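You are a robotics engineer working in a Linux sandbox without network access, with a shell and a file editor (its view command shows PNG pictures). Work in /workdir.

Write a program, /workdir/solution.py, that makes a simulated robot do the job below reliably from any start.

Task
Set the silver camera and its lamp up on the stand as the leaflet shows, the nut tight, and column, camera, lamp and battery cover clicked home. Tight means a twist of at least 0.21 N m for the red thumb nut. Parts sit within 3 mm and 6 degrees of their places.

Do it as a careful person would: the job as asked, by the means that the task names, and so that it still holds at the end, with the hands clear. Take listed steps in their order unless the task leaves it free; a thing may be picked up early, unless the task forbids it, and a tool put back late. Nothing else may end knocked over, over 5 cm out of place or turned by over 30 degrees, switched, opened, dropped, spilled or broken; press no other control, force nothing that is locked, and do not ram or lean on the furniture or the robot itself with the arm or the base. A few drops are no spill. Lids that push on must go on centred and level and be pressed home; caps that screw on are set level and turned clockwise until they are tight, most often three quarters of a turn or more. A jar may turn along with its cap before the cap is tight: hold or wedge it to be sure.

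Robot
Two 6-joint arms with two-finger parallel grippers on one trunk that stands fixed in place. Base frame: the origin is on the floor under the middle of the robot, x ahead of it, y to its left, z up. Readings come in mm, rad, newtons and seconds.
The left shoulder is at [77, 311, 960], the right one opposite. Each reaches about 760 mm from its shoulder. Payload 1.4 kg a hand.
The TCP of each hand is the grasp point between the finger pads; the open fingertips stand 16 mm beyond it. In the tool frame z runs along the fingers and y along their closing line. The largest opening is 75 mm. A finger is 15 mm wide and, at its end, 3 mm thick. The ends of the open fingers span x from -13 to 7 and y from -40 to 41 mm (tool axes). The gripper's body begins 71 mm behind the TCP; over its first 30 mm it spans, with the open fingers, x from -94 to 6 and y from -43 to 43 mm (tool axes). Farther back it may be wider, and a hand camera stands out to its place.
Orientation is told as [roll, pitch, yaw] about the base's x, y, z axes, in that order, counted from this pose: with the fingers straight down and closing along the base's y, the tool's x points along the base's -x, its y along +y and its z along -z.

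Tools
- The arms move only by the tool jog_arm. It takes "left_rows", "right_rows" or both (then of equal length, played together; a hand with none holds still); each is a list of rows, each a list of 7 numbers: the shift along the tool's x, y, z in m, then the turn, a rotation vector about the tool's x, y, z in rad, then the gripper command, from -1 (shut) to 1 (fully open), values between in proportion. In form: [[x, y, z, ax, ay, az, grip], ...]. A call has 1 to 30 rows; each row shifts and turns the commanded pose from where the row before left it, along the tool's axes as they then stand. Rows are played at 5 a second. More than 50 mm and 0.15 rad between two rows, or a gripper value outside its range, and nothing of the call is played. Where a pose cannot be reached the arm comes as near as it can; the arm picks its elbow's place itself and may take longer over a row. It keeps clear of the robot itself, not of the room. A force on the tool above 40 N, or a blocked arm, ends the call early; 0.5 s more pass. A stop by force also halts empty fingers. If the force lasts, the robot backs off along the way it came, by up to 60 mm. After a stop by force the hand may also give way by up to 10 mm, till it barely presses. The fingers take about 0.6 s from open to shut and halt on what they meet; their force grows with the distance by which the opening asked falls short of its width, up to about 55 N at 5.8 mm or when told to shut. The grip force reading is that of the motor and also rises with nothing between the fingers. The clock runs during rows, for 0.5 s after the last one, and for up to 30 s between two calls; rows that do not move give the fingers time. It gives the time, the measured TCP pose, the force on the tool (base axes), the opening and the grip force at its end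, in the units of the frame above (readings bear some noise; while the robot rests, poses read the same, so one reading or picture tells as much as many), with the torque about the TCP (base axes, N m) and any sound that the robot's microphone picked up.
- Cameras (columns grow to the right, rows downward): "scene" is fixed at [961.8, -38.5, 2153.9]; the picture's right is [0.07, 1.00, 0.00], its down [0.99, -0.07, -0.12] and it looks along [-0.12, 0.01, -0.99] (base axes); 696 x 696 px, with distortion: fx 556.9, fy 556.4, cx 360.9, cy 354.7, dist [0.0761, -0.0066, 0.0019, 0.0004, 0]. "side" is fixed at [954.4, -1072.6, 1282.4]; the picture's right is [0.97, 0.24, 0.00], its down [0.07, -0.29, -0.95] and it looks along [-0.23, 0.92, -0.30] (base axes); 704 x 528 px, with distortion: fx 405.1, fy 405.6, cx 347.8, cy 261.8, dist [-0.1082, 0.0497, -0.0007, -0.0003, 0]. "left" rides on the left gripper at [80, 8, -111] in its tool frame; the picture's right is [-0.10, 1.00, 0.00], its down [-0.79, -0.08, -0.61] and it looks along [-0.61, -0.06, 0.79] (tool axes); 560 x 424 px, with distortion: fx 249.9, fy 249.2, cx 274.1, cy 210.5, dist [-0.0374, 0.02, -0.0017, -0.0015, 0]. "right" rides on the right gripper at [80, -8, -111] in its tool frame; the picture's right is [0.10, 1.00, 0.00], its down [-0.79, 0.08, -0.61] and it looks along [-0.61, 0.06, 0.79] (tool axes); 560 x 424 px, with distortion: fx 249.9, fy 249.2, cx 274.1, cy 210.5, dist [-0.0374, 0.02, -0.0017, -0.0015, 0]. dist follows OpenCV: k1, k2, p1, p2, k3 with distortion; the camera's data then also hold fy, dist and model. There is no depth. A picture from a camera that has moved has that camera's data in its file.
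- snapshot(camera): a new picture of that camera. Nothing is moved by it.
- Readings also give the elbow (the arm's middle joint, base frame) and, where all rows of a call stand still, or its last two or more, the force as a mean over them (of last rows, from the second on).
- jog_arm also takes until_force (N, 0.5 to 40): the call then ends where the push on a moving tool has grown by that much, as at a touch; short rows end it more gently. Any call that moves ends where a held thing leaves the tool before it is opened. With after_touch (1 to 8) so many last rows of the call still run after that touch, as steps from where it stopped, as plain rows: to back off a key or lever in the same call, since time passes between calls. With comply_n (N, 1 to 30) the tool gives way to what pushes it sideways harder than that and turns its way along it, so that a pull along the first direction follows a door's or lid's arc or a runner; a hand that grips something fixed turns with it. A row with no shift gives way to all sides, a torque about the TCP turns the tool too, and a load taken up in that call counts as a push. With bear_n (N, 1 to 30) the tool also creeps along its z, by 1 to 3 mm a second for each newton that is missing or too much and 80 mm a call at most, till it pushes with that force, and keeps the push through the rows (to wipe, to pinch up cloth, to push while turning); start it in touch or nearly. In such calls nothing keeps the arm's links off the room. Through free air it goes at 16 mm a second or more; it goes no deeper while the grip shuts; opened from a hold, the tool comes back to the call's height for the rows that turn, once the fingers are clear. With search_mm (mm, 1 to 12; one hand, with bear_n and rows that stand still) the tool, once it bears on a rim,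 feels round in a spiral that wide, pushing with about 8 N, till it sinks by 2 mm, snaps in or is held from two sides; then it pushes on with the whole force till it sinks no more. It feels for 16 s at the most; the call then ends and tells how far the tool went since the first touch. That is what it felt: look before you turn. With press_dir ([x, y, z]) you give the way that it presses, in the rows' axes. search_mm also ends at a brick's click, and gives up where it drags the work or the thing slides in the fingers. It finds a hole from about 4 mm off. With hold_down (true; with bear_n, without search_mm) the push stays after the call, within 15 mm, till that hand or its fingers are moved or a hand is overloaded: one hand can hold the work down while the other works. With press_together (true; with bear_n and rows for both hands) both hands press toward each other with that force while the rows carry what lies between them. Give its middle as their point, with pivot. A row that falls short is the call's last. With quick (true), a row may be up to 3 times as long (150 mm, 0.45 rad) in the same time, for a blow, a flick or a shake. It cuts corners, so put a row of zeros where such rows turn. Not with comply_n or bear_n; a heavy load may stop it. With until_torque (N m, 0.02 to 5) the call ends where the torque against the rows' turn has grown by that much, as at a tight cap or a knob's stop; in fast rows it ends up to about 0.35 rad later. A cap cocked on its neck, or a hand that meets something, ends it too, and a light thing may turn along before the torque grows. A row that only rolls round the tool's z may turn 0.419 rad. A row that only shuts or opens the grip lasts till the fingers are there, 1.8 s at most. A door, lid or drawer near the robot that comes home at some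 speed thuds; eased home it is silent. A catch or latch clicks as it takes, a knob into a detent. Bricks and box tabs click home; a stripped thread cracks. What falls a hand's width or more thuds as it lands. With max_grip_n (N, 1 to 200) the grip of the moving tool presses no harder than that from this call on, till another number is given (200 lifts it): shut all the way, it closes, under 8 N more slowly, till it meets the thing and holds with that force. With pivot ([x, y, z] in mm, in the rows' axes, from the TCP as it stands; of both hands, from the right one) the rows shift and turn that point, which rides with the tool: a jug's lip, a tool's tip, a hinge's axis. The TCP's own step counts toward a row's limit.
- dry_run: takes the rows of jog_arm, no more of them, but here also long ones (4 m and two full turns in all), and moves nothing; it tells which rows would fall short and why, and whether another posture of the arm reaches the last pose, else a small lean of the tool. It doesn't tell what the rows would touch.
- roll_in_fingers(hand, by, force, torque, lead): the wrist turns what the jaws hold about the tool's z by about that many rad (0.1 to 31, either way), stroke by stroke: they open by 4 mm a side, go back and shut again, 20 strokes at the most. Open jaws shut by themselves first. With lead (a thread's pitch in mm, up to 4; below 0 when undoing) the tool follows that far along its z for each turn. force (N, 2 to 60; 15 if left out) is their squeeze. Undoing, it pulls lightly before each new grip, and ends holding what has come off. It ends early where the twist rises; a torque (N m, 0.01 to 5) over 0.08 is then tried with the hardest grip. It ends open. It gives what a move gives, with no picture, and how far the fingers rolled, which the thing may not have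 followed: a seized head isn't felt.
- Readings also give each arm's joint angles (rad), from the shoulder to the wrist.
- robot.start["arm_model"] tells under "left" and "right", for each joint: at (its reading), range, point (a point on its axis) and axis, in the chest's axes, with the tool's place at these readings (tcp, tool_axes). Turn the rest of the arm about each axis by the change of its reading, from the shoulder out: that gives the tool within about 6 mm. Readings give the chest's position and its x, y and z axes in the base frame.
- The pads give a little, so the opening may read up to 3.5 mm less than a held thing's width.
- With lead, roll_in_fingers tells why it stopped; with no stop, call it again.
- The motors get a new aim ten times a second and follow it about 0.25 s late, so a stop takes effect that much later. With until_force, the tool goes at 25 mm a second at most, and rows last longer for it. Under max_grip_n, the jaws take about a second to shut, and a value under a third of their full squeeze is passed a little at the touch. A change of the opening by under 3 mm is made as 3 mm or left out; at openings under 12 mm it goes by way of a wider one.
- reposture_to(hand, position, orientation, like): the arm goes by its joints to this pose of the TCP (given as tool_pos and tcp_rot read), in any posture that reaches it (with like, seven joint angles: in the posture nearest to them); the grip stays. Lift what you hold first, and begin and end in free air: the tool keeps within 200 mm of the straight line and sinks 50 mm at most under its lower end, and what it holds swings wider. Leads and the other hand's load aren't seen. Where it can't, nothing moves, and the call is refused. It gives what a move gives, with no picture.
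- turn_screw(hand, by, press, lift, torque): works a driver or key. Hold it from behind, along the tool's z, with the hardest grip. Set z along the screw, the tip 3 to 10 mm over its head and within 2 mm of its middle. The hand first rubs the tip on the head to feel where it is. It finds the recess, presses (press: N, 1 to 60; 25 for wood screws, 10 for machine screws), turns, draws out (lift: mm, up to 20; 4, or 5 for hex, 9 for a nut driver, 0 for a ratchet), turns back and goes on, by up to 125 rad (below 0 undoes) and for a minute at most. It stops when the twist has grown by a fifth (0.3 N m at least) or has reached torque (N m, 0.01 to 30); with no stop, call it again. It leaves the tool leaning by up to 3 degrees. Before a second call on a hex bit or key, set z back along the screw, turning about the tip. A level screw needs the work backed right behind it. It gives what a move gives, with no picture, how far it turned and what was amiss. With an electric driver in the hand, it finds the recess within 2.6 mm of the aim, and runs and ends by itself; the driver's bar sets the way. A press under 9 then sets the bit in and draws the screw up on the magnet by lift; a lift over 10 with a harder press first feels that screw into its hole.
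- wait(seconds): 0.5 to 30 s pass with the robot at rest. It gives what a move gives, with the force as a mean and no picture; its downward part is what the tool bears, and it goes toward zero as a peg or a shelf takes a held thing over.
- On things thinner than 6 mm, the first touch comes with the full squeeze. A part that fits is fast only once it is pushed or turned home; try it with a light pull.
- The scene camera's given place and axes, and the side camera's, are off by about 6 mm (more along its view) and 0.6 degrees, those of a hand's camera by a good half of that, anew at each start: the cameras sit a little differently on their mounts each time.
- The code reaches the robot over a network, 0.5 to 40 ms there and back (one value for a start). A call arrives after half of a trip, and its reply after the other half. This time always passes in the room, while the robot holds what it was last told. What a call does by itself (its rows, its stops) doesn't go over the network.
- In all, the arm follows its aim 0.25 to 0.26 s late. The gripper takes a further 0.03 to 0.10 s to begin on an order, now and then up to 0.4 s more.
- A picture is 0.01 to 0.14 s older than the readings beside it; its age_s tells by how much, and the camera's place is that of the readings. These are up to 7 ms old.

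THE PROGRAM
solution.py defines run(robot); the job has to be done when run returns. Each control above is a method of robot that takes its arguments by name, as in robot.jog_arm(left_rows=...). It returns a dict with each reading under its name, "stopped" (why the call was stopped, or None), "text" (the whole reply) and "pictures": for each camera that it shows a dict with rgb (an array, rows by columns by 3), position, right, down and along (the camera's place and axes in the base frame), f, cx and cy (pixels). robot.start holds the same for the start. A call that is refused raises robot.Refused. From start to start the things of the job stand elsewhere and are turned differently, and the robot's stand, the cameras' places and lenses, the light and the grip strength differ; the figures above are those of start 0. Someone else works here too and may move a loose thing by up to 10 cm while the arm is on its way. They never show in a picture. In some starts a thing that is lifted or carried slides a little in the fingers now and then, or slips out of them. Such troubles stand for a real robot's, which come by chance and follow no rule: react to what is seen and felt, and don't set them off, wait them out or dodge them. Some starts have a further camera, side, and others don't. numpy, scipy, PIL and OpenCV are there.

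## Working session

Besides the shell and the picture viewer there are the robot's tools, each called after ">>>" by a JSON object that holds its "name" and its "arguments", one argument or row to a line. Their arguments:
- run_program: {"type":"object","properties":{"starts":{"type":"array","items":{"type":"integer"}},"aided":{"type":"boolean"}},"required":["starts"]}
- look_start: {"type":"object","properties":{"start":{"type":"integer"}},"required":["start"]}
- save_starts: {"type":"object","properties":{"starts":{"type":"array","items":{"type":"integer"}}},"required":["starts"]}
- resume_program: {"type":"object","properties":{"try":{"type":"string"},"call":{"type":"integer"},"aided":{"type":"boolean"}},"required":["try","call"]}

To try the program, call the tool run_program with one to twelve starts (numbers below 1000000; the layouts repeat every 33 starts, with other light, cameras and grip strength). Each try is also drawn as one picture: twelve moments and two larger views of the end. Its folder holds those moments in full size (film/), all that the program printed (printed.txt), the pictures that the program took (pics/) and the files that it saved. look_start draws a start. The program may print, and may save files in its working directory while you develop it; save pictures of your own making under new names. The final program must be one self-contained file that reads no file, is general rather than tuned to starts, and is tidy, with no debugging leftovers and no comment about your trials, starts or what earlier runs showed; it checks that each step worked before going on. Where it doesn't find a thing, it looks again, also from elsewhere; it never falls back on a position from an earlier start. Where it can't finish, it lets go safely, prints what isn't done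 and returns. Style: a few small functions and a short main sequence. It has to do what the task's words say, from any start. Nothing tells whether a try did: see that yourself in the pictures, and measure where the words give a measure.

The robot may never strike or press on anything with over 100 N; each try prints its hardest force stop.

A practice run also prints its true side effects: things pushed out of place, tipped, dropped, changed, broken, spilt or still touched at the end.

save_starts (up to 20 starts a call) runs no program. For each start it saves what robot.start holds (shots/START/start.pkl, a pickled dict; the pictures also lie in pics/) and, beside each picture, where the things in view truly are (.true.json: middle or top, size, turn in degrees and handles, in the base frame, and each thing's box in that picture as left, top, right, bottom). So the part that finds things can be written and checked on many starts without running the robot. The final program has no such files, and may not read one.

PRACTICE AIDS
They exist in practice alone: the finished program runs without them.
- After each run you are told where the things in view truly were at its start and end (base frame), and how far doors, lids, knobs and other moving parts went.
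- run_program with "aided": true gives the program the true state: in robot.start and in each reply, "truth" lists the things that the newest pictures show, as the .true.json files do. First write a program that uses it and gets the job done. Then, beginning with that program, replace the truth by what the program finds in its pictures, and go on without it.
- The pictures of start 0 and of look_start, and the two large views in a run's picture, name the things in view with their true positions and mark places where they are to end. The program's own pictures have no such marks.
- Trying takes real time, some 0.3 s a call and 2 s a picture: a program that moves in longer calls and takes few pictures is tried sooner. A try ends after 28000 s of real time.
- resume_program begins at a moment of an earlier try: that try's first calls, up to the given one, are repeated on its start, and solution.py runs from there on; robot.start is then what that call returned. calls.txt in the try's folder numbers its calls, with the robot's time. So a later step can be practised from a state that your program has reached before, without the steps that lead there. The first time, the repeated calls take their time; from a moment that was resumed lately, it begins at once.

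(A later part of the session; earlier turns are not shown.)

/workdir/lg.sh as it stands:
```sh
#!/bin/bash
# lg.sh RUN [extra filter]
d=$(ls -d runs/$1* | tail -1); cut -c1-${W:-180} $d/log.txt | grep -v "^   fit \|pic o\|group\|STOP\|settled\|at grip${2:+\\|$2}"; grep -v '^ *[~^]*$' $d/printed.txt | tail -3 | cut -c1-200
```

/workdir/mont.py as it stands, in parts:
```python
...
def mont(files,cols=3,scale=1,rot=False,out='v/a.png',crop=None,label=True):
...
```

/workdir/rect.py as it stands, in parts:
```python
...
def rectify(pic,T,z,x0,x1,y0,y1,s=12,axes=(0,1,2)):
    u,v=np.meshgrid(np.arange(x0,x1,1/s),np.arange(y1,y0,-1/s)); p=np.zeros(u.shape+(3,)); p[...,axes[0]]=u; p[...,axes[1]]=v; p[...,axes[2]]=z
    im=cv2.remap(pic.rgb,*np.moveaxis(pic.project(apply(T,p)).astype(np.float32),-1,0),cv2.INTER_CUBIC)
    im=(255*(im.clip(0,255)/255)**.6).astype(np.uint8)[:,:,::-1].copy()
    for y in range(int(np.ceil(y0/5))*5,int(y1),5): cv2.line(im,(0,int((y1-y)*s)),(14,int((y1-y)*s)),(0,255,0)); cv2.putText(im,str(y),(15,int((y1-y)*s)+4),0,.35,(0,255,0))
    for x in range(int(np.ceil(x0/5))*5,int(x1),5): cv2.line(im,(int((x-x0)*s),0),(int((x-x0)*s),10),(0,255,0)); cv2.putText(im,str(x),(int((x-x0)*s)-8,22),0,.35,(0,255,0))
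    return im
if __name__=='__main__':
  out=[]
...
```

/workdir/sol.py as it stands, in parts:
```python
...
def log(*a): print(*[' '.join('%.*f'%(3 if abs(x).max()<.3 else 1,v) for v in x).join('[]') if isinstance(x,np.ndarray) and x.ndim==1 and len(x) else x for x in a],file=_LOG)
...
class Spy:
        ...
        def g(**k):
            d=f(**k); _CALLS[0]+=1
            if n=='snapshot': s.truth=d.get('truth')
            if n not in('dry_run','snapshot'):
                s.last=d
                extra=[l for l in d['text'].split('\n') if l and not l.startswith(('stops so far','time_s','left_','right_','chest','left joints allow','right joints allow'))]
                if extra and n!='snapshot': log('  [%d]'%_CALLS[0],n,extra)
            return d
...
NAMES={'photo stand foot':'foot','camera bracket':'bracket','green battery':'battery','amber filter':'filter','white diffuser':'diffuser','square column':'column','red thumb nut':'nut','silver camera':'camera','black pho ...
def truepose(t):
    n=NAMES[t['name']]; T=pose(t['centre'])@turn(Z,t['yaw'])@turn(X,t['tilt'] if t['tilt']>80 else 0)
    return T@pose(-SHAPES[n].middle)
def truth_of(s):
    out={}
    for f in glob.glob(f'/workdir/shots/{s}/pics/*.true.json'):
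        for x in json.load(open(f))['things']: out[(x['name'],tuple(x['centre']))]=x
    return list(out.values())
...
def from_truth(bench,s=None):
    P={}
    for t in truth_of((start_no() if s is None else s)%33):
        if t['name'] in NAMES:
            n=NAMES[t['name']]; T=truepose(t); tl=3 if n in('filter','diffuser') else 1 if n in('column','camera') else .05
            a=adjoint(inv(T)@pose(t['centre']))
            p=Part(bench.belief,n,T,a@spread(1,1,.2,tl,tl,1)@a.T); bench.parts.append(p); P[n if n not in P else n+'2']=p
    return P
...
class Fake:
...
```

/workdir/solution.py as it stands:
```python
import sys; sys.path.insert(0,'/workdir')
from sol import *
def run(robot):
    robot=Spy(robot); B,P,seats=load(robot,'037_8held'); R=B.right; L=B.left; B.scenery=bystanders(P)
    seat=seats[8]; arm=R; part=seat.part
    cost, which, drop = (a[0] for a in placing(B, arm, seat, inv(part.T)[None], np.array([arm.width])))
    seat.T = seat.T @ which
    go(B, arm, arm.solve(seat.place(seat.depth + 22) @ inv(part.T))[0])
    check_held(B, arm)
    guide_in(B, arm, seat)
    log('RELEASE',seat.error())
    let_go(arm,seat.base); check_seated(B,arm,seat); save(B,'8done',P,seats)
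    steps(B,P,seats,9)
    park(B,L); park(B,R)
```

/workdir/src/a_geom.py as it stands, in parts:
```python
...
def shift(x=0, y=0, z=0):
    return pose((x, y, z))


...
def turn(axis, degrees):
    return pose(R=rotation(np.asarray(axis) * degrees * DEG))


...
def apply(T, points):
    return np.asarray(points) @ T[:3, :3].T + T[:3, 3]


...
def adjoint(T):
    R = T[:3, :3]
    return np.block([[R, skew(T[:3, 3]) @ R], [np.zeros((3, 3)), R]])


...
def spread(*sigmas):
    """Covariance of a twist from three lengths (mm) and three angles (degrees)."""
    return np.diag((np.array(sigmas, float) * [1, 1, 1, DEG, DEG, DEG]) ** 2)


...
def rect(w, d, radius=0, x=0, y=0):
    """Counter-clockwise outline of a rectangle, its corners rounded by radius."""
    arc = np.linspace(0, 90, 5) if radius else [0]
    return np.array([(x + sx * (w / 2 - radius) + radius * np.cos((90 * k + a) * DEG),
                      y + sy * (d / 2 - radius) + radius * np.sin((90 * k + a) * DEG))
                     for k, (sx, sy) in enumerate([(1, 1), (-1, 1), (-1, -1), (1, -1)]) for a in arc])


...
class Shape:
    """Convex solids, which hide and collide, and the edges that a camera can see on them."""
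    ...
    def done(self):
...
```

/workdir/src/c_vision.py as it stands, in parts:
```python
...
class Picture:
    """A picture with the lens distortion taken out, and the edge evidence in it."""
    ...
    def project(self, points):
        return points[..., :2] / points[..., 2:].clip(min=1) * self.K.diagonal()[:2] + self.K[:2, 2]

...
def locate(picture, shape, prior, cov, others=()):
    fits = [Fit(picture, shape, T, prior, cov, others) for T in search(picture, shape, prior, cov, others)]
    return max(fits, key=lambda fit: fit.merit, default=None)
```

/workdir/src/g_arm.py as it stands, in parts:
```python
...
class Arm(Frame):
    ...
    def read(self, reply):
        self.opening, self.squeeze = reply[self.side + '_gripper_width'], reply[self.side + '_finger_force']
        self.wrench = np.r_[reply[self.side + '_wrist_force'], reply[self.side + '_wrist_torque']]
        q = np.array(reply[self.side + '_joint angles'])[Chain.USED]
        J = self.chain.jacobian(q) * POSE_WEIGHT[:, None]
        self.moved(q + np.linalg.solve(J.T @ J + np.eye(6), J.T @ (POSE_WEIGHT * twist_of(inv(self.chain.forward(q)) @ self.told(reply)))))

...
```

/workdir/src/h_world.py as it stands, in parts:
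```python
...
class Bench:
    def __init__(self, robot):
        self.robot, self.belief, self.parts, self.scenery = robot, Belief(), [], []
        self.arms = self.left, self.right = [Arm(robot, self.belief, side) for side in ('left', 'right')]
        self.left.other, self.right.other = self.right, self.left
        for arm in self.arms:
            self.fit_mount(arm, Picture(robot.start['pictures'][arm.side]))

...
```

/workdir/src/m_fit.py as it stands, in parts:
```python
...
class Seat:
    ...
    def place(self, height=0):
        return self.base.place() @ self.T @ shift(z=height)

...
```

>>> {"name": "resume_program", "arguments": {
  "try": "037_start8",
  "call": 547,
  "aided": true
}}

```text
start 8: the program ran to its end; ended at 940 s after 40 calls; force stops 0; side effects: none; picture: runs/038_start8/film.png
truly, at the start (base frame, mm): photo stand foot middle [511.0, 58.0, 782.0], turned -80.0 degrees; camera bracket middle [368.0, 78.0, 782.0], turned -94.0 degrees; green battery middle [582.0, -73.0, 785.0], turned 56.0 degrees; green battery middle [366.0, -298.0, 785.0], turned -147.0 degrees; amber filter middle [405.0, -130.0, 807.0], turned -90.0 degrees; white diffuser middle [408.0, -220.0, 816.0], turned -90.0 degrees; square column middle [486.0, -115.0, 831.0], turned -90.0 degrees; red thumb nut middle [394.0, 252.0, 768.0], turned 117.0 degrees; silver camera middle [537.0, 244.0, 790.0], turned -90.0 degrees; black photo lamp middle [468.0, 281.0, 795.0], turned -97.0 degrees; blue battery cover middle [354.0, 329.0, 766.0], turned 85.0 degrees; bracket rest middle [368.0, 78.0, 767.0], turned -94.0 degrees; blue washing bowl middle [540.0, -430.0, 801.0], turned 0.0 degrees; camera parts holder middle [441.0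, -175.0, 771.0], turned -90.0 degrees; photo stand leaflet middle [605.0, 528.0, 893.0], turned -48.0 degrees
truly, at the end (base frame, mm): photo stand foot middle [511.0, 58.0, 782.0], turned -80.0 degrees; camera bracket middle [510.0, 58.0, 891.0], turned -81.0 degrees; amber filter middle [500.0, -5.0, 938.0], turned -80.0 degrees; white diffuser middle [493.0, -6.0, 946.0], turned -81.0 degrees; square column middle [511.0, 58.0, 837.0], turned -80.0 degrees; red thumb nut middle [511.0, 58.0, 900.0], turned 95.0 degrees; silver camera middle [492.0, 124.0, 921.0], turned -82.0 degrees; black photo lamp middle [511.0, -2.0, 926.0], turned -80.0 degrees; blue battery cover middle [520.0, -1.0, 968.0], turned 100.0 degrees; camera parts holder middle [441.0, -175.0, 771.0], turned -90.0 degrees; blue washing bowl middle [540.0, -430.0, 801.0], turned 0.0 degrees; bracket rest middle [368.0, 78.0, 767.0], turned -94.0 degrees; photo stand leaflet middle [605.0, 528.0, 893.0], turned -48.0 degrees
```

```bash
cd /workdir && ./lg.sh 038 "  go " | tail -62
```

```text
  hover [0.3 0.7 61.5 0.1 -0.2 0.5]
  feel 0 [0.1 -1.1 53.9 -0.2 -0.1 0.2] [1.0 0.1 2.0]
RELEASE [0.1 -1.1 53.9 -0.0 -0.0 0.0]
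  seated diffuser True [0.1 -0.0 0.5 0.3 0.2 -0.1]
CHECKPOINT 038_8done call 558
==== STEP 9 camera call 558 16:48:12
ROUTE camera 0.47 left 31.0 [-18.0 0.0 36.0] [0.5 0.0 -0.9]
   gripped camera 31.6 53.4 [0.1 -0.8 0.1]
CHECKPOINT 038_9held call 572
  hover [0.6 -0.5 11.9 0.1 -0.3 -0.3]
  feel 0 [-0.5 -1.0 6.1 0.1 0.2 -0.4] [1.4 0.3 0.4]
  feel 1 [-1.4 -0.3 2.1 0.1 0.1 -0.1] [7.2 -0.6 2.5]
  slide [-1.4 -0.3 2.1 0.1 0.1 -0.1] [7.2 -0.6 2.5]
  press 18 [-1.4 0.2 0.3]
  [582] jog_arm ['heard: snap']
  press 23 [1.3 -0.8 -0.1]
  seated camera True [-0.2 0.2 0.2 0.2 -0.6 -0.2]
CHECKPOINT 038_9done call 586
```

View /workdir/runs/038_start8/film.png

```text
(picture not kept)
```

```bash
cd /workdir && export OPENBLAS_NUM_THREADS=1 && cat > t.py <<'E'
from rect import *
out=[]
for s in (2,7,13,18,20,29):
    st=Fake(s).start; pic=Picture(st['pictures']['scene'])
    u,v=np.meshgrid(np.arange(750,-750,-2.),np.arange(950,130,-2.)); p=np.stack([v,u,u*0+770],-1)
    im=cv2.remap(pic.rgb,*np.moveaxis(pic.project(apply(inv(pic.told),p)).astype(np.float32),-1,0),cv2.INTER_CUBIC).clip(0,255).astype(np.uint8)[:,:,::-1].copy()
    cv2.putText(im,str(s),(5,15),0,.6,(0,255,0),2); out.append(im)
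mont(out,2,1)
E
python3 t.py; python3 - <<'E'
from sol import *
for s in range(33):
    t={}
    for x in truth_of(s): t.setdefault(x['name'],x)
    b=t.get('camera bracket'); r=t.get('bracket rest'); h=t['camera parts holder']; H=inv(truepose(h))
    print(s,'br',b['centre'][2],b['yaw'],b['tilt'],'rest',r and (np.array(r['centre'])-b['centre'])[:2],r and r['yaw'],'| hold',h['yaw'],*[(apply(H,truepose(t[n])[:3,3]).round().astype(int).tolist(),t[n]['yaw']-h['yaw']) for n in('square column','amber filter','white diffuser') if n in t])
E
```

```text
0 br 782.0 -122.0 0 rest [ -1. -17.] -99.0 | hold -93.0 ([-60, 44, 6], 0.0) ([-45, -37, 6], 0.0) ([45, -33, 6], 0.0)
1 br 782.0 -90.0 0 rest [0. 0.] -90.0 | hold -84.0 ([-61, 45, 6], 0.0) ([-45, -36, 6], 0.0) ([45, -33, 6], 0.0)
2 br 779.0 90.0 14 rest None None | hold -93.0 ([-60, 45, 6], 0.0) ([-45, -36, 6], 0.0) ([45, -33, 6], 0.0)
3 br 782.0 -93.0 0 rest [0. 0.] -93.0 | hold -85.0 ([-59, 46, 6], 0.0) ([-45, -35, 6], 0.0) ([45, -33, 6], 0.0)
4 br 768.0 -87.0 0 rest None None | hold -90.0 ([-60, 46, 6], 0.0) ([-46, -36, 6], 0.0) ([44, -33, 6], 0.0)
5 br 782.0 -89.0 0 rest [0. 0.] -89.0 | hold -81.0 ([-60, 45, 6], 0.0) ([-44, -37, 6], 0.0) ([45, -34, 6], 0.0)
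6 br 782.0 85.0 0 rest [13.  9.] -93.0 | hold -90.0 ([-60, 46, 6], 0.0) ([-45, -36, 6], 0.0) ([45, -33, 6], 0.0)
7 br 777.0 -86.0 34 rest [36.  5.] -86.0 | hold -86.0 ([-60, 45, 6], 0.0) ([-45, -36, 6], 0.0) ([45, -33, 6], 0.0)
8 br 782.0 -94.0 0 rest [0. 0.] -94.0 | hold -90.0 ([-60, 45, 6], 0.0) ([-45, -36, 6], 0.0) ([45, -33, 6], 0.0)
9 br 782.0 -85.0 0 rest [0. 0.] -85.0 | hold -96.0 ([-59, 45, 6], 0.0) ([-45, -36, 6], 0.0) ([45, -35, 6], 0.0)
10 br 782.0 -84.0 0 rest [0. 0.] -84.0 | hold -94.0 ([-60, 45, 6], 0.0) ([-45, -36, 6], 0.0) ([44, -34, 6], 0.0)
11 br 782.0 -107.0 0 rest None None | hold -89.0 ([-59, 45, 6], 0.0) ([-45, -36, 6], 0.0) ([45, -34, 6], 0.0)
12 br 782.0 -80.0 0 rest [0. 0.] -80.0 | hold -82.0 ([-60, 45, 6], 0.0) ([-45, -37, 6], 0.0) ([46, -34, 6], 0.0)
13 br 780.0 132.0 6 rest [ 22. -49.] -79.0 | hold -90.0 ([-60, 44, 6], 0.0) ([-45, -37, 6], 0.0) ([45, -34, 6], 0.0)
14 br 782.0 -95.0 0 rest None None | hold -90.0 ([-60, 45, 6], 0.0) ([-45, -36, 6], 0.0) ([45, -33, 6], 0.0)
15 br 777.0 92.0 31 rest [  40. -142.] -90.0 | hold -84.0 ([-60, 44, 6], 0.0) ([-45, -36, 6], 0.0) ([46, -34, 6], 0.0)
16 br 782.0 -87.0 0 rest [ 3. 18.] -93.0 | hold -90.0 ([-60, 45, 6], 0.0) ([-45, -36, 6], 0.0) ([45, -34, 6], 0.0)
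17 br 782.0 -91.0 0 rest [0. 0.] -91.0 | hold -79.0 ([-61, 44, 6], 0.0) ([-46, -36, 6], 0.0) ([45, -33, 6], 0.0)
18 br 778.0 -124.0 5 rest [ 16. -27.] -100.0 | hold -90.0 ([-60, 45, 6], 0.0) ([-45, -36, 6], 0.0) ([45, -33, 6], 0.0)
19 br 782.0 -90.0 0 rest None None | hold -90.0 ([-60, 45, 6], 0.0) ([-45, -36, 6], 0.0) ([45, -33, 6], 0.0)
20 br 782.0 -85.0 0 rest None None | hold -86.0 ([-60, 45, 6], 0.0) ([-46, -36, 6], 0.0) ([45, -33, 6], 0.0)
21 br 782.0 -115.0 0 rest [-2. 10.] -89.0 | hold -95.0 ([-60, 45, 6], 0.0) ([-45, -37, 6], 0.0) ([45, -33, 6], 0.0)
22 br 782.0 -96.0 0 rest [0. 0.] -96.0 | hold -97.0 ([-60, 46, 6], 0.0) ([-46, -36, 6], 0.0) ([44, -33, 6], 0.0)
23 br 782.0 -95.0 0 rest None None | hold -81.0 ([-61, 45, 6], 0.0) ([-45, -36, 6], 0.0) ([44, -33, 6], 0.0)
24 br 768.0 -95.0 0 rest [ 35. -39.] -100.0 | hold -91.0 ([-60, 45, 6], 0.0) ([-44, -37, 6], 0.0) ([46, -33, 6], 0.0)
25 br 782.0 -90.0 0 rest [0. 0.] -90.0 | hold -87.0 ([-60, 45, 6], 0.0) ([-45, -37, 6], 0.0) ([45, -33, 6], 0.0)
26 br 782.0 -88.0 0 rest [0. 0.] -88.0 | hold -91.0 ([-61, 44, 6], 0.0) ([-44, -37, 6], 0.0) ([46, -33, 6], 0.0)
27 br 782.0 -93.0 0 rest None None | hold -90.0 ([-60, 45, 6], 0.0) ([-45, -36, 6], 0.0) ([45, -33, 6], 0.0)
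28 br 780.0 82.0 4 rest [-19. -46.] -88.0 | hold -89.0 ([-60, 45, 6], 0.0) ([-45, -36, 6], 0.0) ([45, -33, 6], 0.0)
29 br 782.0 -90.0 0 rest None None | hold -95.0 ([-59, 45, 6], 0.0) ([-45, -36, 6], 0.0) ([45, -33, 6], 0.0)
30 br 782.0 -82.0 0 rest None None | hold -88.0 ([-60, 45, 6], 0.0) ([-45, -36, 6], 0.0) ([45, -33, 6], 0.0)
31 br 782.0 -104.0 0 rest [0. 0.] -104.0 | hold -90.0 ([-60, 45, 6], 0.0) ([-45, -36, 6], 0.0) ([45, -33, 6], 0.0)
32 br 782.0 -90.0 0 rest [0. 0.] -90.0 | hold -97.0 ([-60, 45, 6], 0.0) ([-45, -37, 6], 0.0) ([44, -33, 6], 0.0)
```

View /workdir/v/a.png

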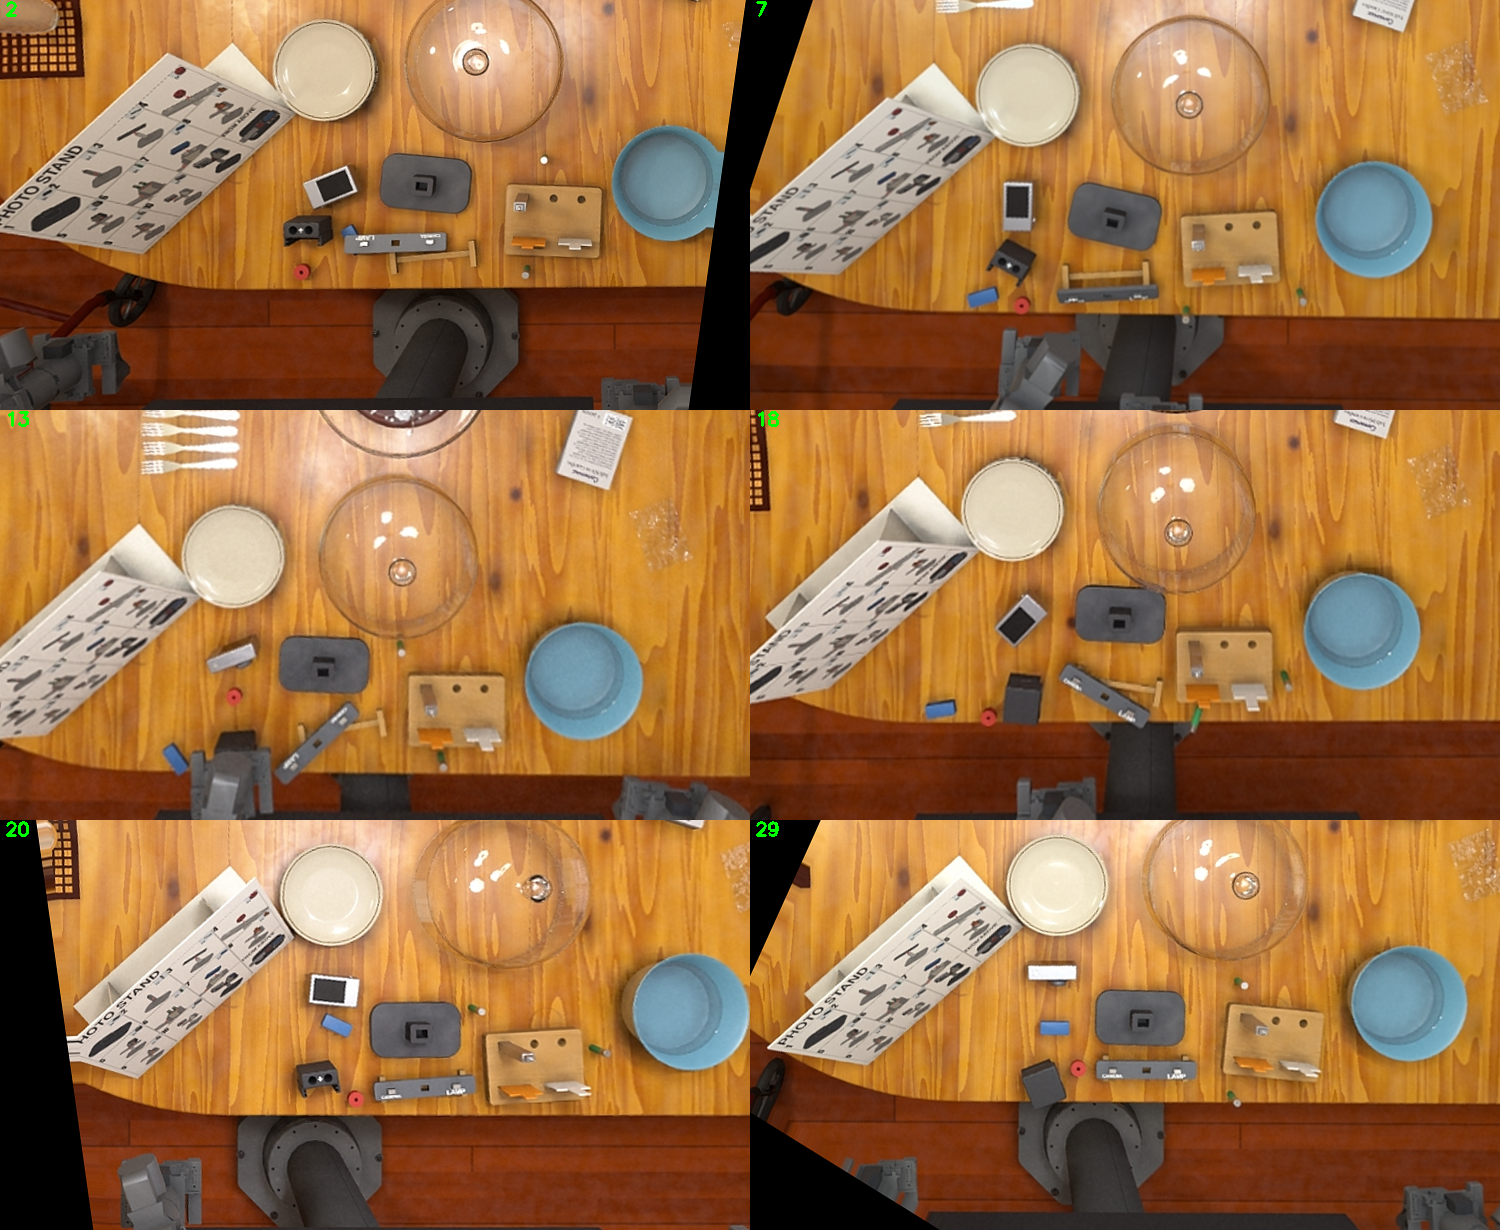

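```bash
cd /workdir && export OPENBLAS_NUM_THREADS=1 && cat > t.py <<'E'
from rect import *
seen={}
for s in (2,7,8):
  for x in truth_of(s): seen.setdefault(x['name'],x)
for n,x in seen.items():
    if n not in NAMES: print(n,x['centre'],x.get('size'),x['yaw'])
out=[]
def calibrated(s,cam='scene'):
    B=Bench(Fake(s)); P=from_truth(B,s); pic=Picture(B.robot.start['pictures'][cam]); g=Shape()
    for p in B.parts: g.add(p.shape,inv(P['foot'].place())@p.place())
    T=inv(pic.told)@P['foot'].place(); a=adjoint(inv(T))
    f=locate(pic,g.done(),T,a@spread(4,4,7,.4,.4,.4)@a.T); return pic,f.T@inv(P['foot'].place()),f.quality
for s in (7,20,18):
    pic,V,q=calibrated(s); t={x['name']:x for x in truth_of(s)}; x=t['photo stand leaflet']
    T=V@shift(*x['centre'][:2],760)@turn(Z,x['yaw']); print(q,inv(T)[:3,3])
    out.append(cv2.resize(rectify(pic,T,0,-300,300,-160,160,.8),None,fx=1,fy=1))
for s in (7,2,15):
    pic,V,q=calibrated(s); t={x['name']:x for x in truth_of(s)}; x=t.get('bracket rest') or t['camera bracket']
    T=V@shift(*x['centre'][:2],760)@turn(Z,x['yaw'])
    out.append(rectify(pic,T,14,-100,100,-45,45,2.4))
mont(out,3,1)
E
python3 t.py; sed -n '/^def calibrated/,/^    f=locate/p' t.py > /tmp/cal.txt; python3 - <<'E'
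s=open('/workdir/rect.py').read(); s=s[:s.index("if __name__")]+open('/tmp/cal.txt').read(); open('/workdir/rect.py','w').write(s)
E
```

```text
photo stand leaflet [655.0, 378.0, 893.0] [420.0, 193.0, 265.0] -48.0
blue washing bowl [590.0, -580.0, 801.0] [220.0, 214.0, 82.0] 0.0
bracket rest [398.0, 35.0, 767.0] [172.0, 52.0, 14.0] -86.0Traceback (most recent call last):
  File "/workdir/t.py", line 14, in <module>
    pic,V,q=calibrated(s); t={x['name']:x for x in truth_of(s)}; x=t['photo stand leaflet']
                                                                   ~^^^^^^^^^^^^^^^^^^^^^^^
KeyError: 'photo stand leaflet'
```

View /workdir/v/a.png

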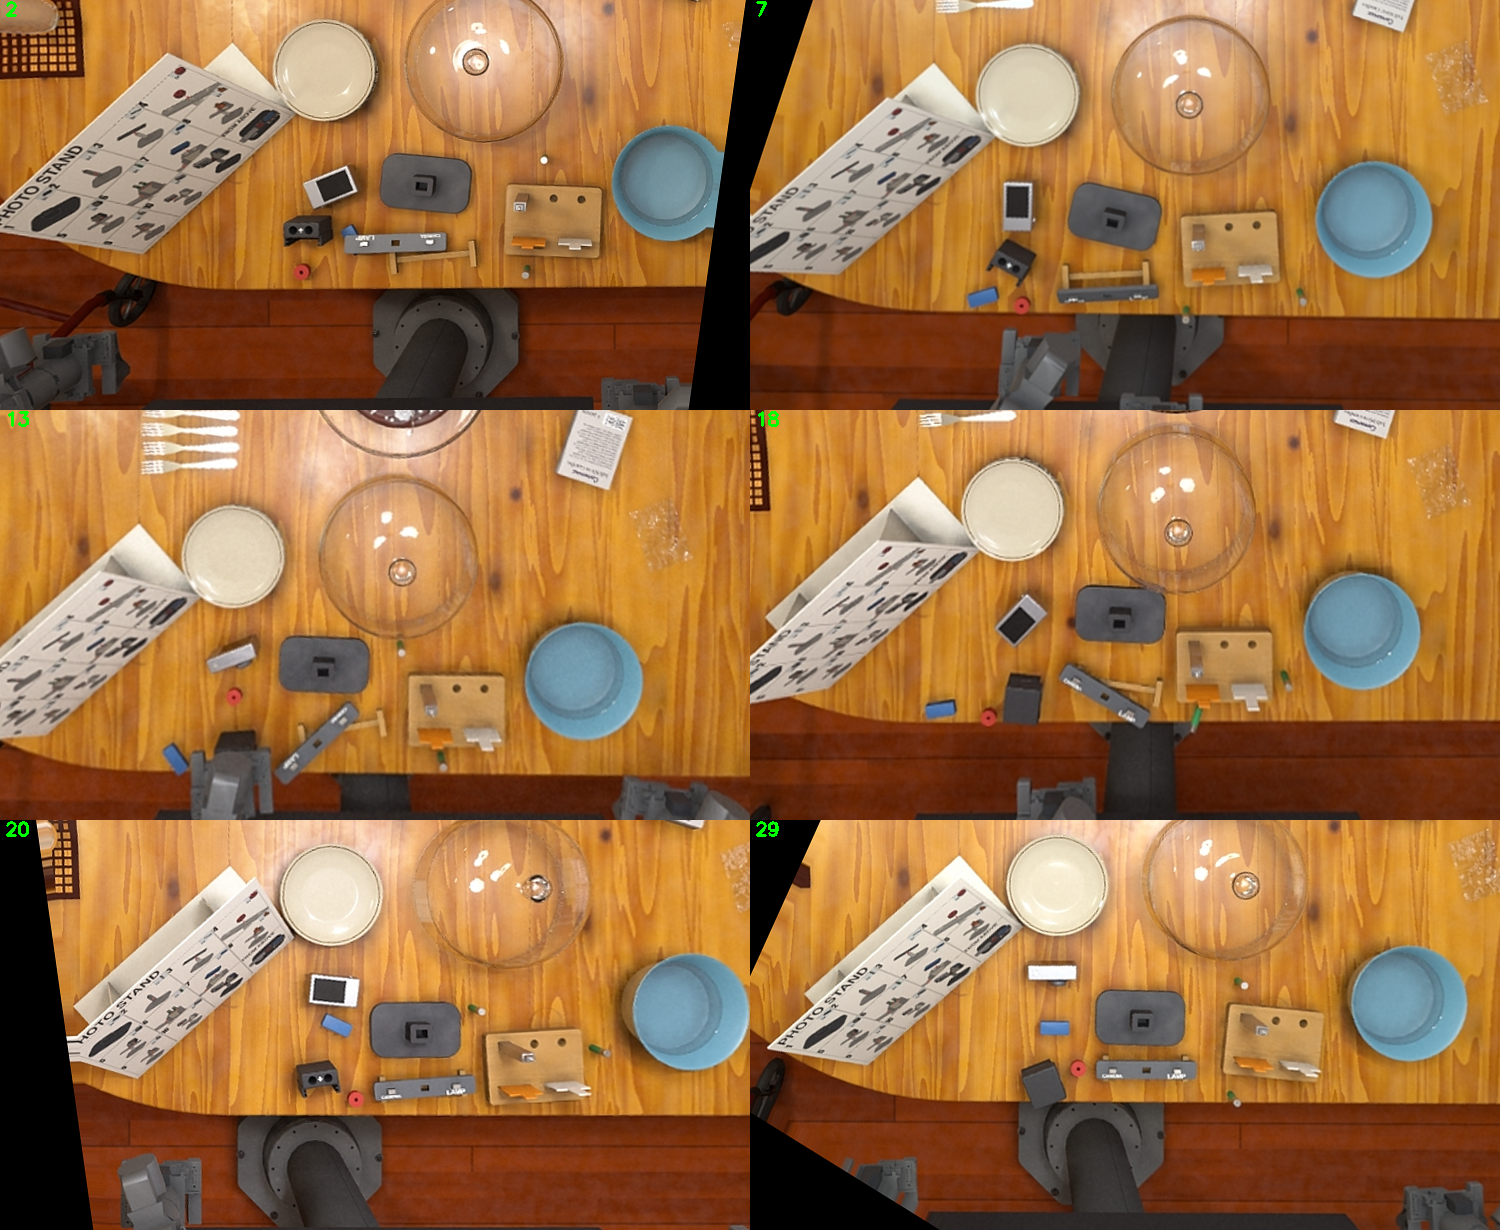

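```bash
cd /workdir && export OPENBLAS_NUM_THREADS=1 && rm v/a.png; cat > t.py <<'E'
from rect import *
out=[]; have=lambda n:[s for s in range(33) if any(x['name']==n for x in truth_of(s))]
print([(n,have(n)) for n in ('photo stand leaflet','glass cake dome','side plate')])
for s in [s for s in have('photo stand leaflet') if s>6][:3]:
    pic,V,q=calibrated(s); t={x['name']:x for x in truth_of(s)}; x=t['photo stand leaflet']
    T=V@shift(*x['centre'][:2],760)@turn(Z,x['yaw']); print(s,q,inv(T)[:3,3])
    im=rectify(pic,T,0,-300,300,-160,260,.8)[24:,35:].copy(); 
    px=lambda p:tuple(((np.array([1,-1])*(lambda e:(e+(p-e)*e[2]/(e[2]-p[2]))[:2])(inv(T)[:3,3])+[300,260])*.8-[35,24]).astype(int).tolist())
    for a,b,c in (((-210,-96,0),(210,-96,0),(0,255,0)),((-210,96,0),(210,96,0),(0,255,0)),((-210,0,265),(210,0,265),(0,0,255)),((-210,50,265),(210,50,265),(255,0,0))):
        for e in (a,b): cv2.circle(im,px(np.array(e,float)),2,c,-1)
    out.append(im)
for s in (7,13,15):
    pic,V,q=calibrated(s); t={x['name']:x for x in truth_of(s)}; x=t.get('bracket rest') or t['camera bracket']
    T=V@shift(*x['centre'][:2],760)@turn(Z,x['yaw'])
    out.append(rectify(pic,T,14,-100,100,-45,45,2.2))
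mont(out,3,1)
E
python3 t.py
```

```text
[('photo stand leaflet', [0, 2, 4, 8, 10, 11, 12, 13, 14, 15, 19, 20, 22, 23, 24, 27, 29, 30, 31]), ('glass cake dome', [3, 6, 22, 31]), ('side plate', [6, 13, 16, 22])]
8 0.6201432571388273 [ 167.881   72.867 1316.875]
10 0.6469911084507547 [ 271.034  212.041 1282.66 ]
11 0.5941567616083085 [ 462.157 -222.684 1383.918]
```

View /workdir/v/a.png

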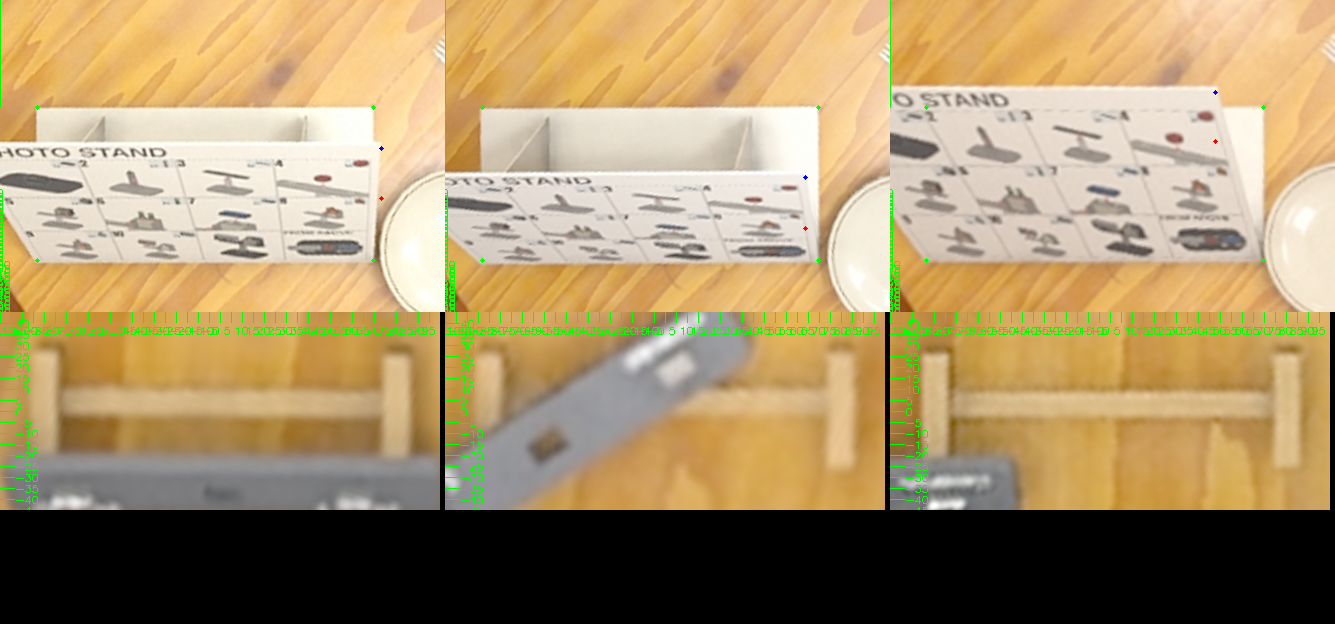

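```bash
cd /workdir && export OPENBLAS_NUM_THREADS=1 && cat > t.py <<'E'
from rect import *
D=collections.defaultdict(list)
def feat(c): c=np.log(c+4.); return np.c_[c[:,0]-c[:,1],c[:,2]-c[:,1],c.max(1)]
rng=np.random.default_rng(0)
for s in range(0,40,2):
    pic,V,q=calibrated(s); B=Bench(Fake(s)); P=from_truth(B,s); f=P['foot'].place()
    col=lambda pts:feat(pic.read(pic.rgb,pic.project(apply(V,pts))[None])[0])
    tb=np.median(col(np.c_[rng.uniform(450,900,900),rng.uniform(-400,400,900),[760]*900]),0); D['table'].append(tb[None])
    for n,p in P.items():
        c=p.shape.solids[0][1]; w=rng.dirichlet(np.ones(len(c))*.15,60); pts=w@c
        if n=='holder': pts[:,2]=22
        if n[:3]=='bat': pts=np.c_[np.zeros((8,2)),np.linspace(3,15,8)]
        D[p.name].append(col(apply(p.place(),pts))-[0,0,tb[2]])
    for n,o in (('bowl',[25,-485,40]),('plates',[245,185,30]),('leaflet',[88,478,130])): D[n].append(col(f[:3,3]+o+rng.uniform(-40,40,(40,3))*[1,1,0])-[0,0,tb[2]])
for n,v in D.items():
    v=np.concatenate(v); print(n.ljust(9),*[np.percentile(v[:,k],[5,25,50,75,95]).round(2) for k in range(3)])
E
python3 t.py
```

```text
table     [0.29 0.31 0.32 0.34 0.37] [-0.62 -0.53 -0.49 -0.44 -0.38] [5.23 5.29 5.35 5.39 5.46]
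foot      [-0.02  0.    0.02  0.04  0.1 ] [-0.04 -0.    0.02  0.04  0.06] [-1.63 -1.02 -0.85 -0.75 -0.65]
bracket   [-0.03 -0.01  0.01  0.04  0.18] [-0.18 -0.02  0.01  0.03  0.07] [-1.02 -0.66 -0.57 -0.5  -0.25]
battery   [-0.43 -0.3  -0.13  0.08  0.17] [-0.8  -0.7  -0.66 -0.54 -0.07] [-1.04 -0.82 -0.74 -0.58  0.14]
filter    [0.31 0.41 0.51 0.55 0.6 ] [-1.75 -1.34 -1.1  -0.78 -0.54] [-0.34 -0.22 -0.14 -0.05  0.04]
diffuser  [0.07 0.1  0.13 0.22 0.3 ] [-0.51 -0.34 -0.17 -0.11 -0.08] [-0.34 -0.24 -0.15 -0.07  0.09]
column    [0.06 0.17 0.29 0.33 0.37] [-0.54 -0.47 -0.4  -0.18 -0.04] [-0.5  -0.4  -0.35 -0.2  -0.02]
nut       [0.77 0.92 0.99 1.08 1.66] [-0.24 -0.16 -0.13 -0.1  -0.05] [-0.57 -0.2  -0.07 -0.02  0.03]
camera    [-0.    0.03  0.07  0.22  0.43] [-0.74 -0.2  -0.04 -0.    0.03] [-1.48 -0.88 -0.28 -0.03  0.18]
lamp      [0.01 0.04 0.1  0.22 0.4 ] [-0.61 -0.15 -0.04  0.01  0.04] [-1.52 -1.16 -0.96 -0.85 -0.52]
cover     [-0.43 -0.4  -0.37 -0.32 -0.15] [0.24 0.32 0.35 0.37 0.4 ] [-0.37 -0.25 -0.16 -0.11 -0.04]
holder    [0.12 0.25 0.28 0.3  0.43] [-0.82 -0.55 -0.51 -0.47 -0.14] [-0.38 -0.19 -0.1  -0.06  0.  ]
bowl      [-0.32 -0.29 -0.28 -0.26 -0.21] [0.06 0.08 0.1  0.11 0.14] [-0.29 -0.22 -0.17 -0.13 -0.07]
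plates    [0.02 0.04 0.05 0.06 0.1 ] [-0.17 -0.15 -0.13 -0.11 -0.08] [0.07 0.11 0.13 0.15 0.18]
leaflet   [0.03 0.05 0.06 0.07 0.11] [-0.11 -0.08 -0.07 -0.05 -0.02] [-0.61 -0.09 -0.    0.04  0.07]
```

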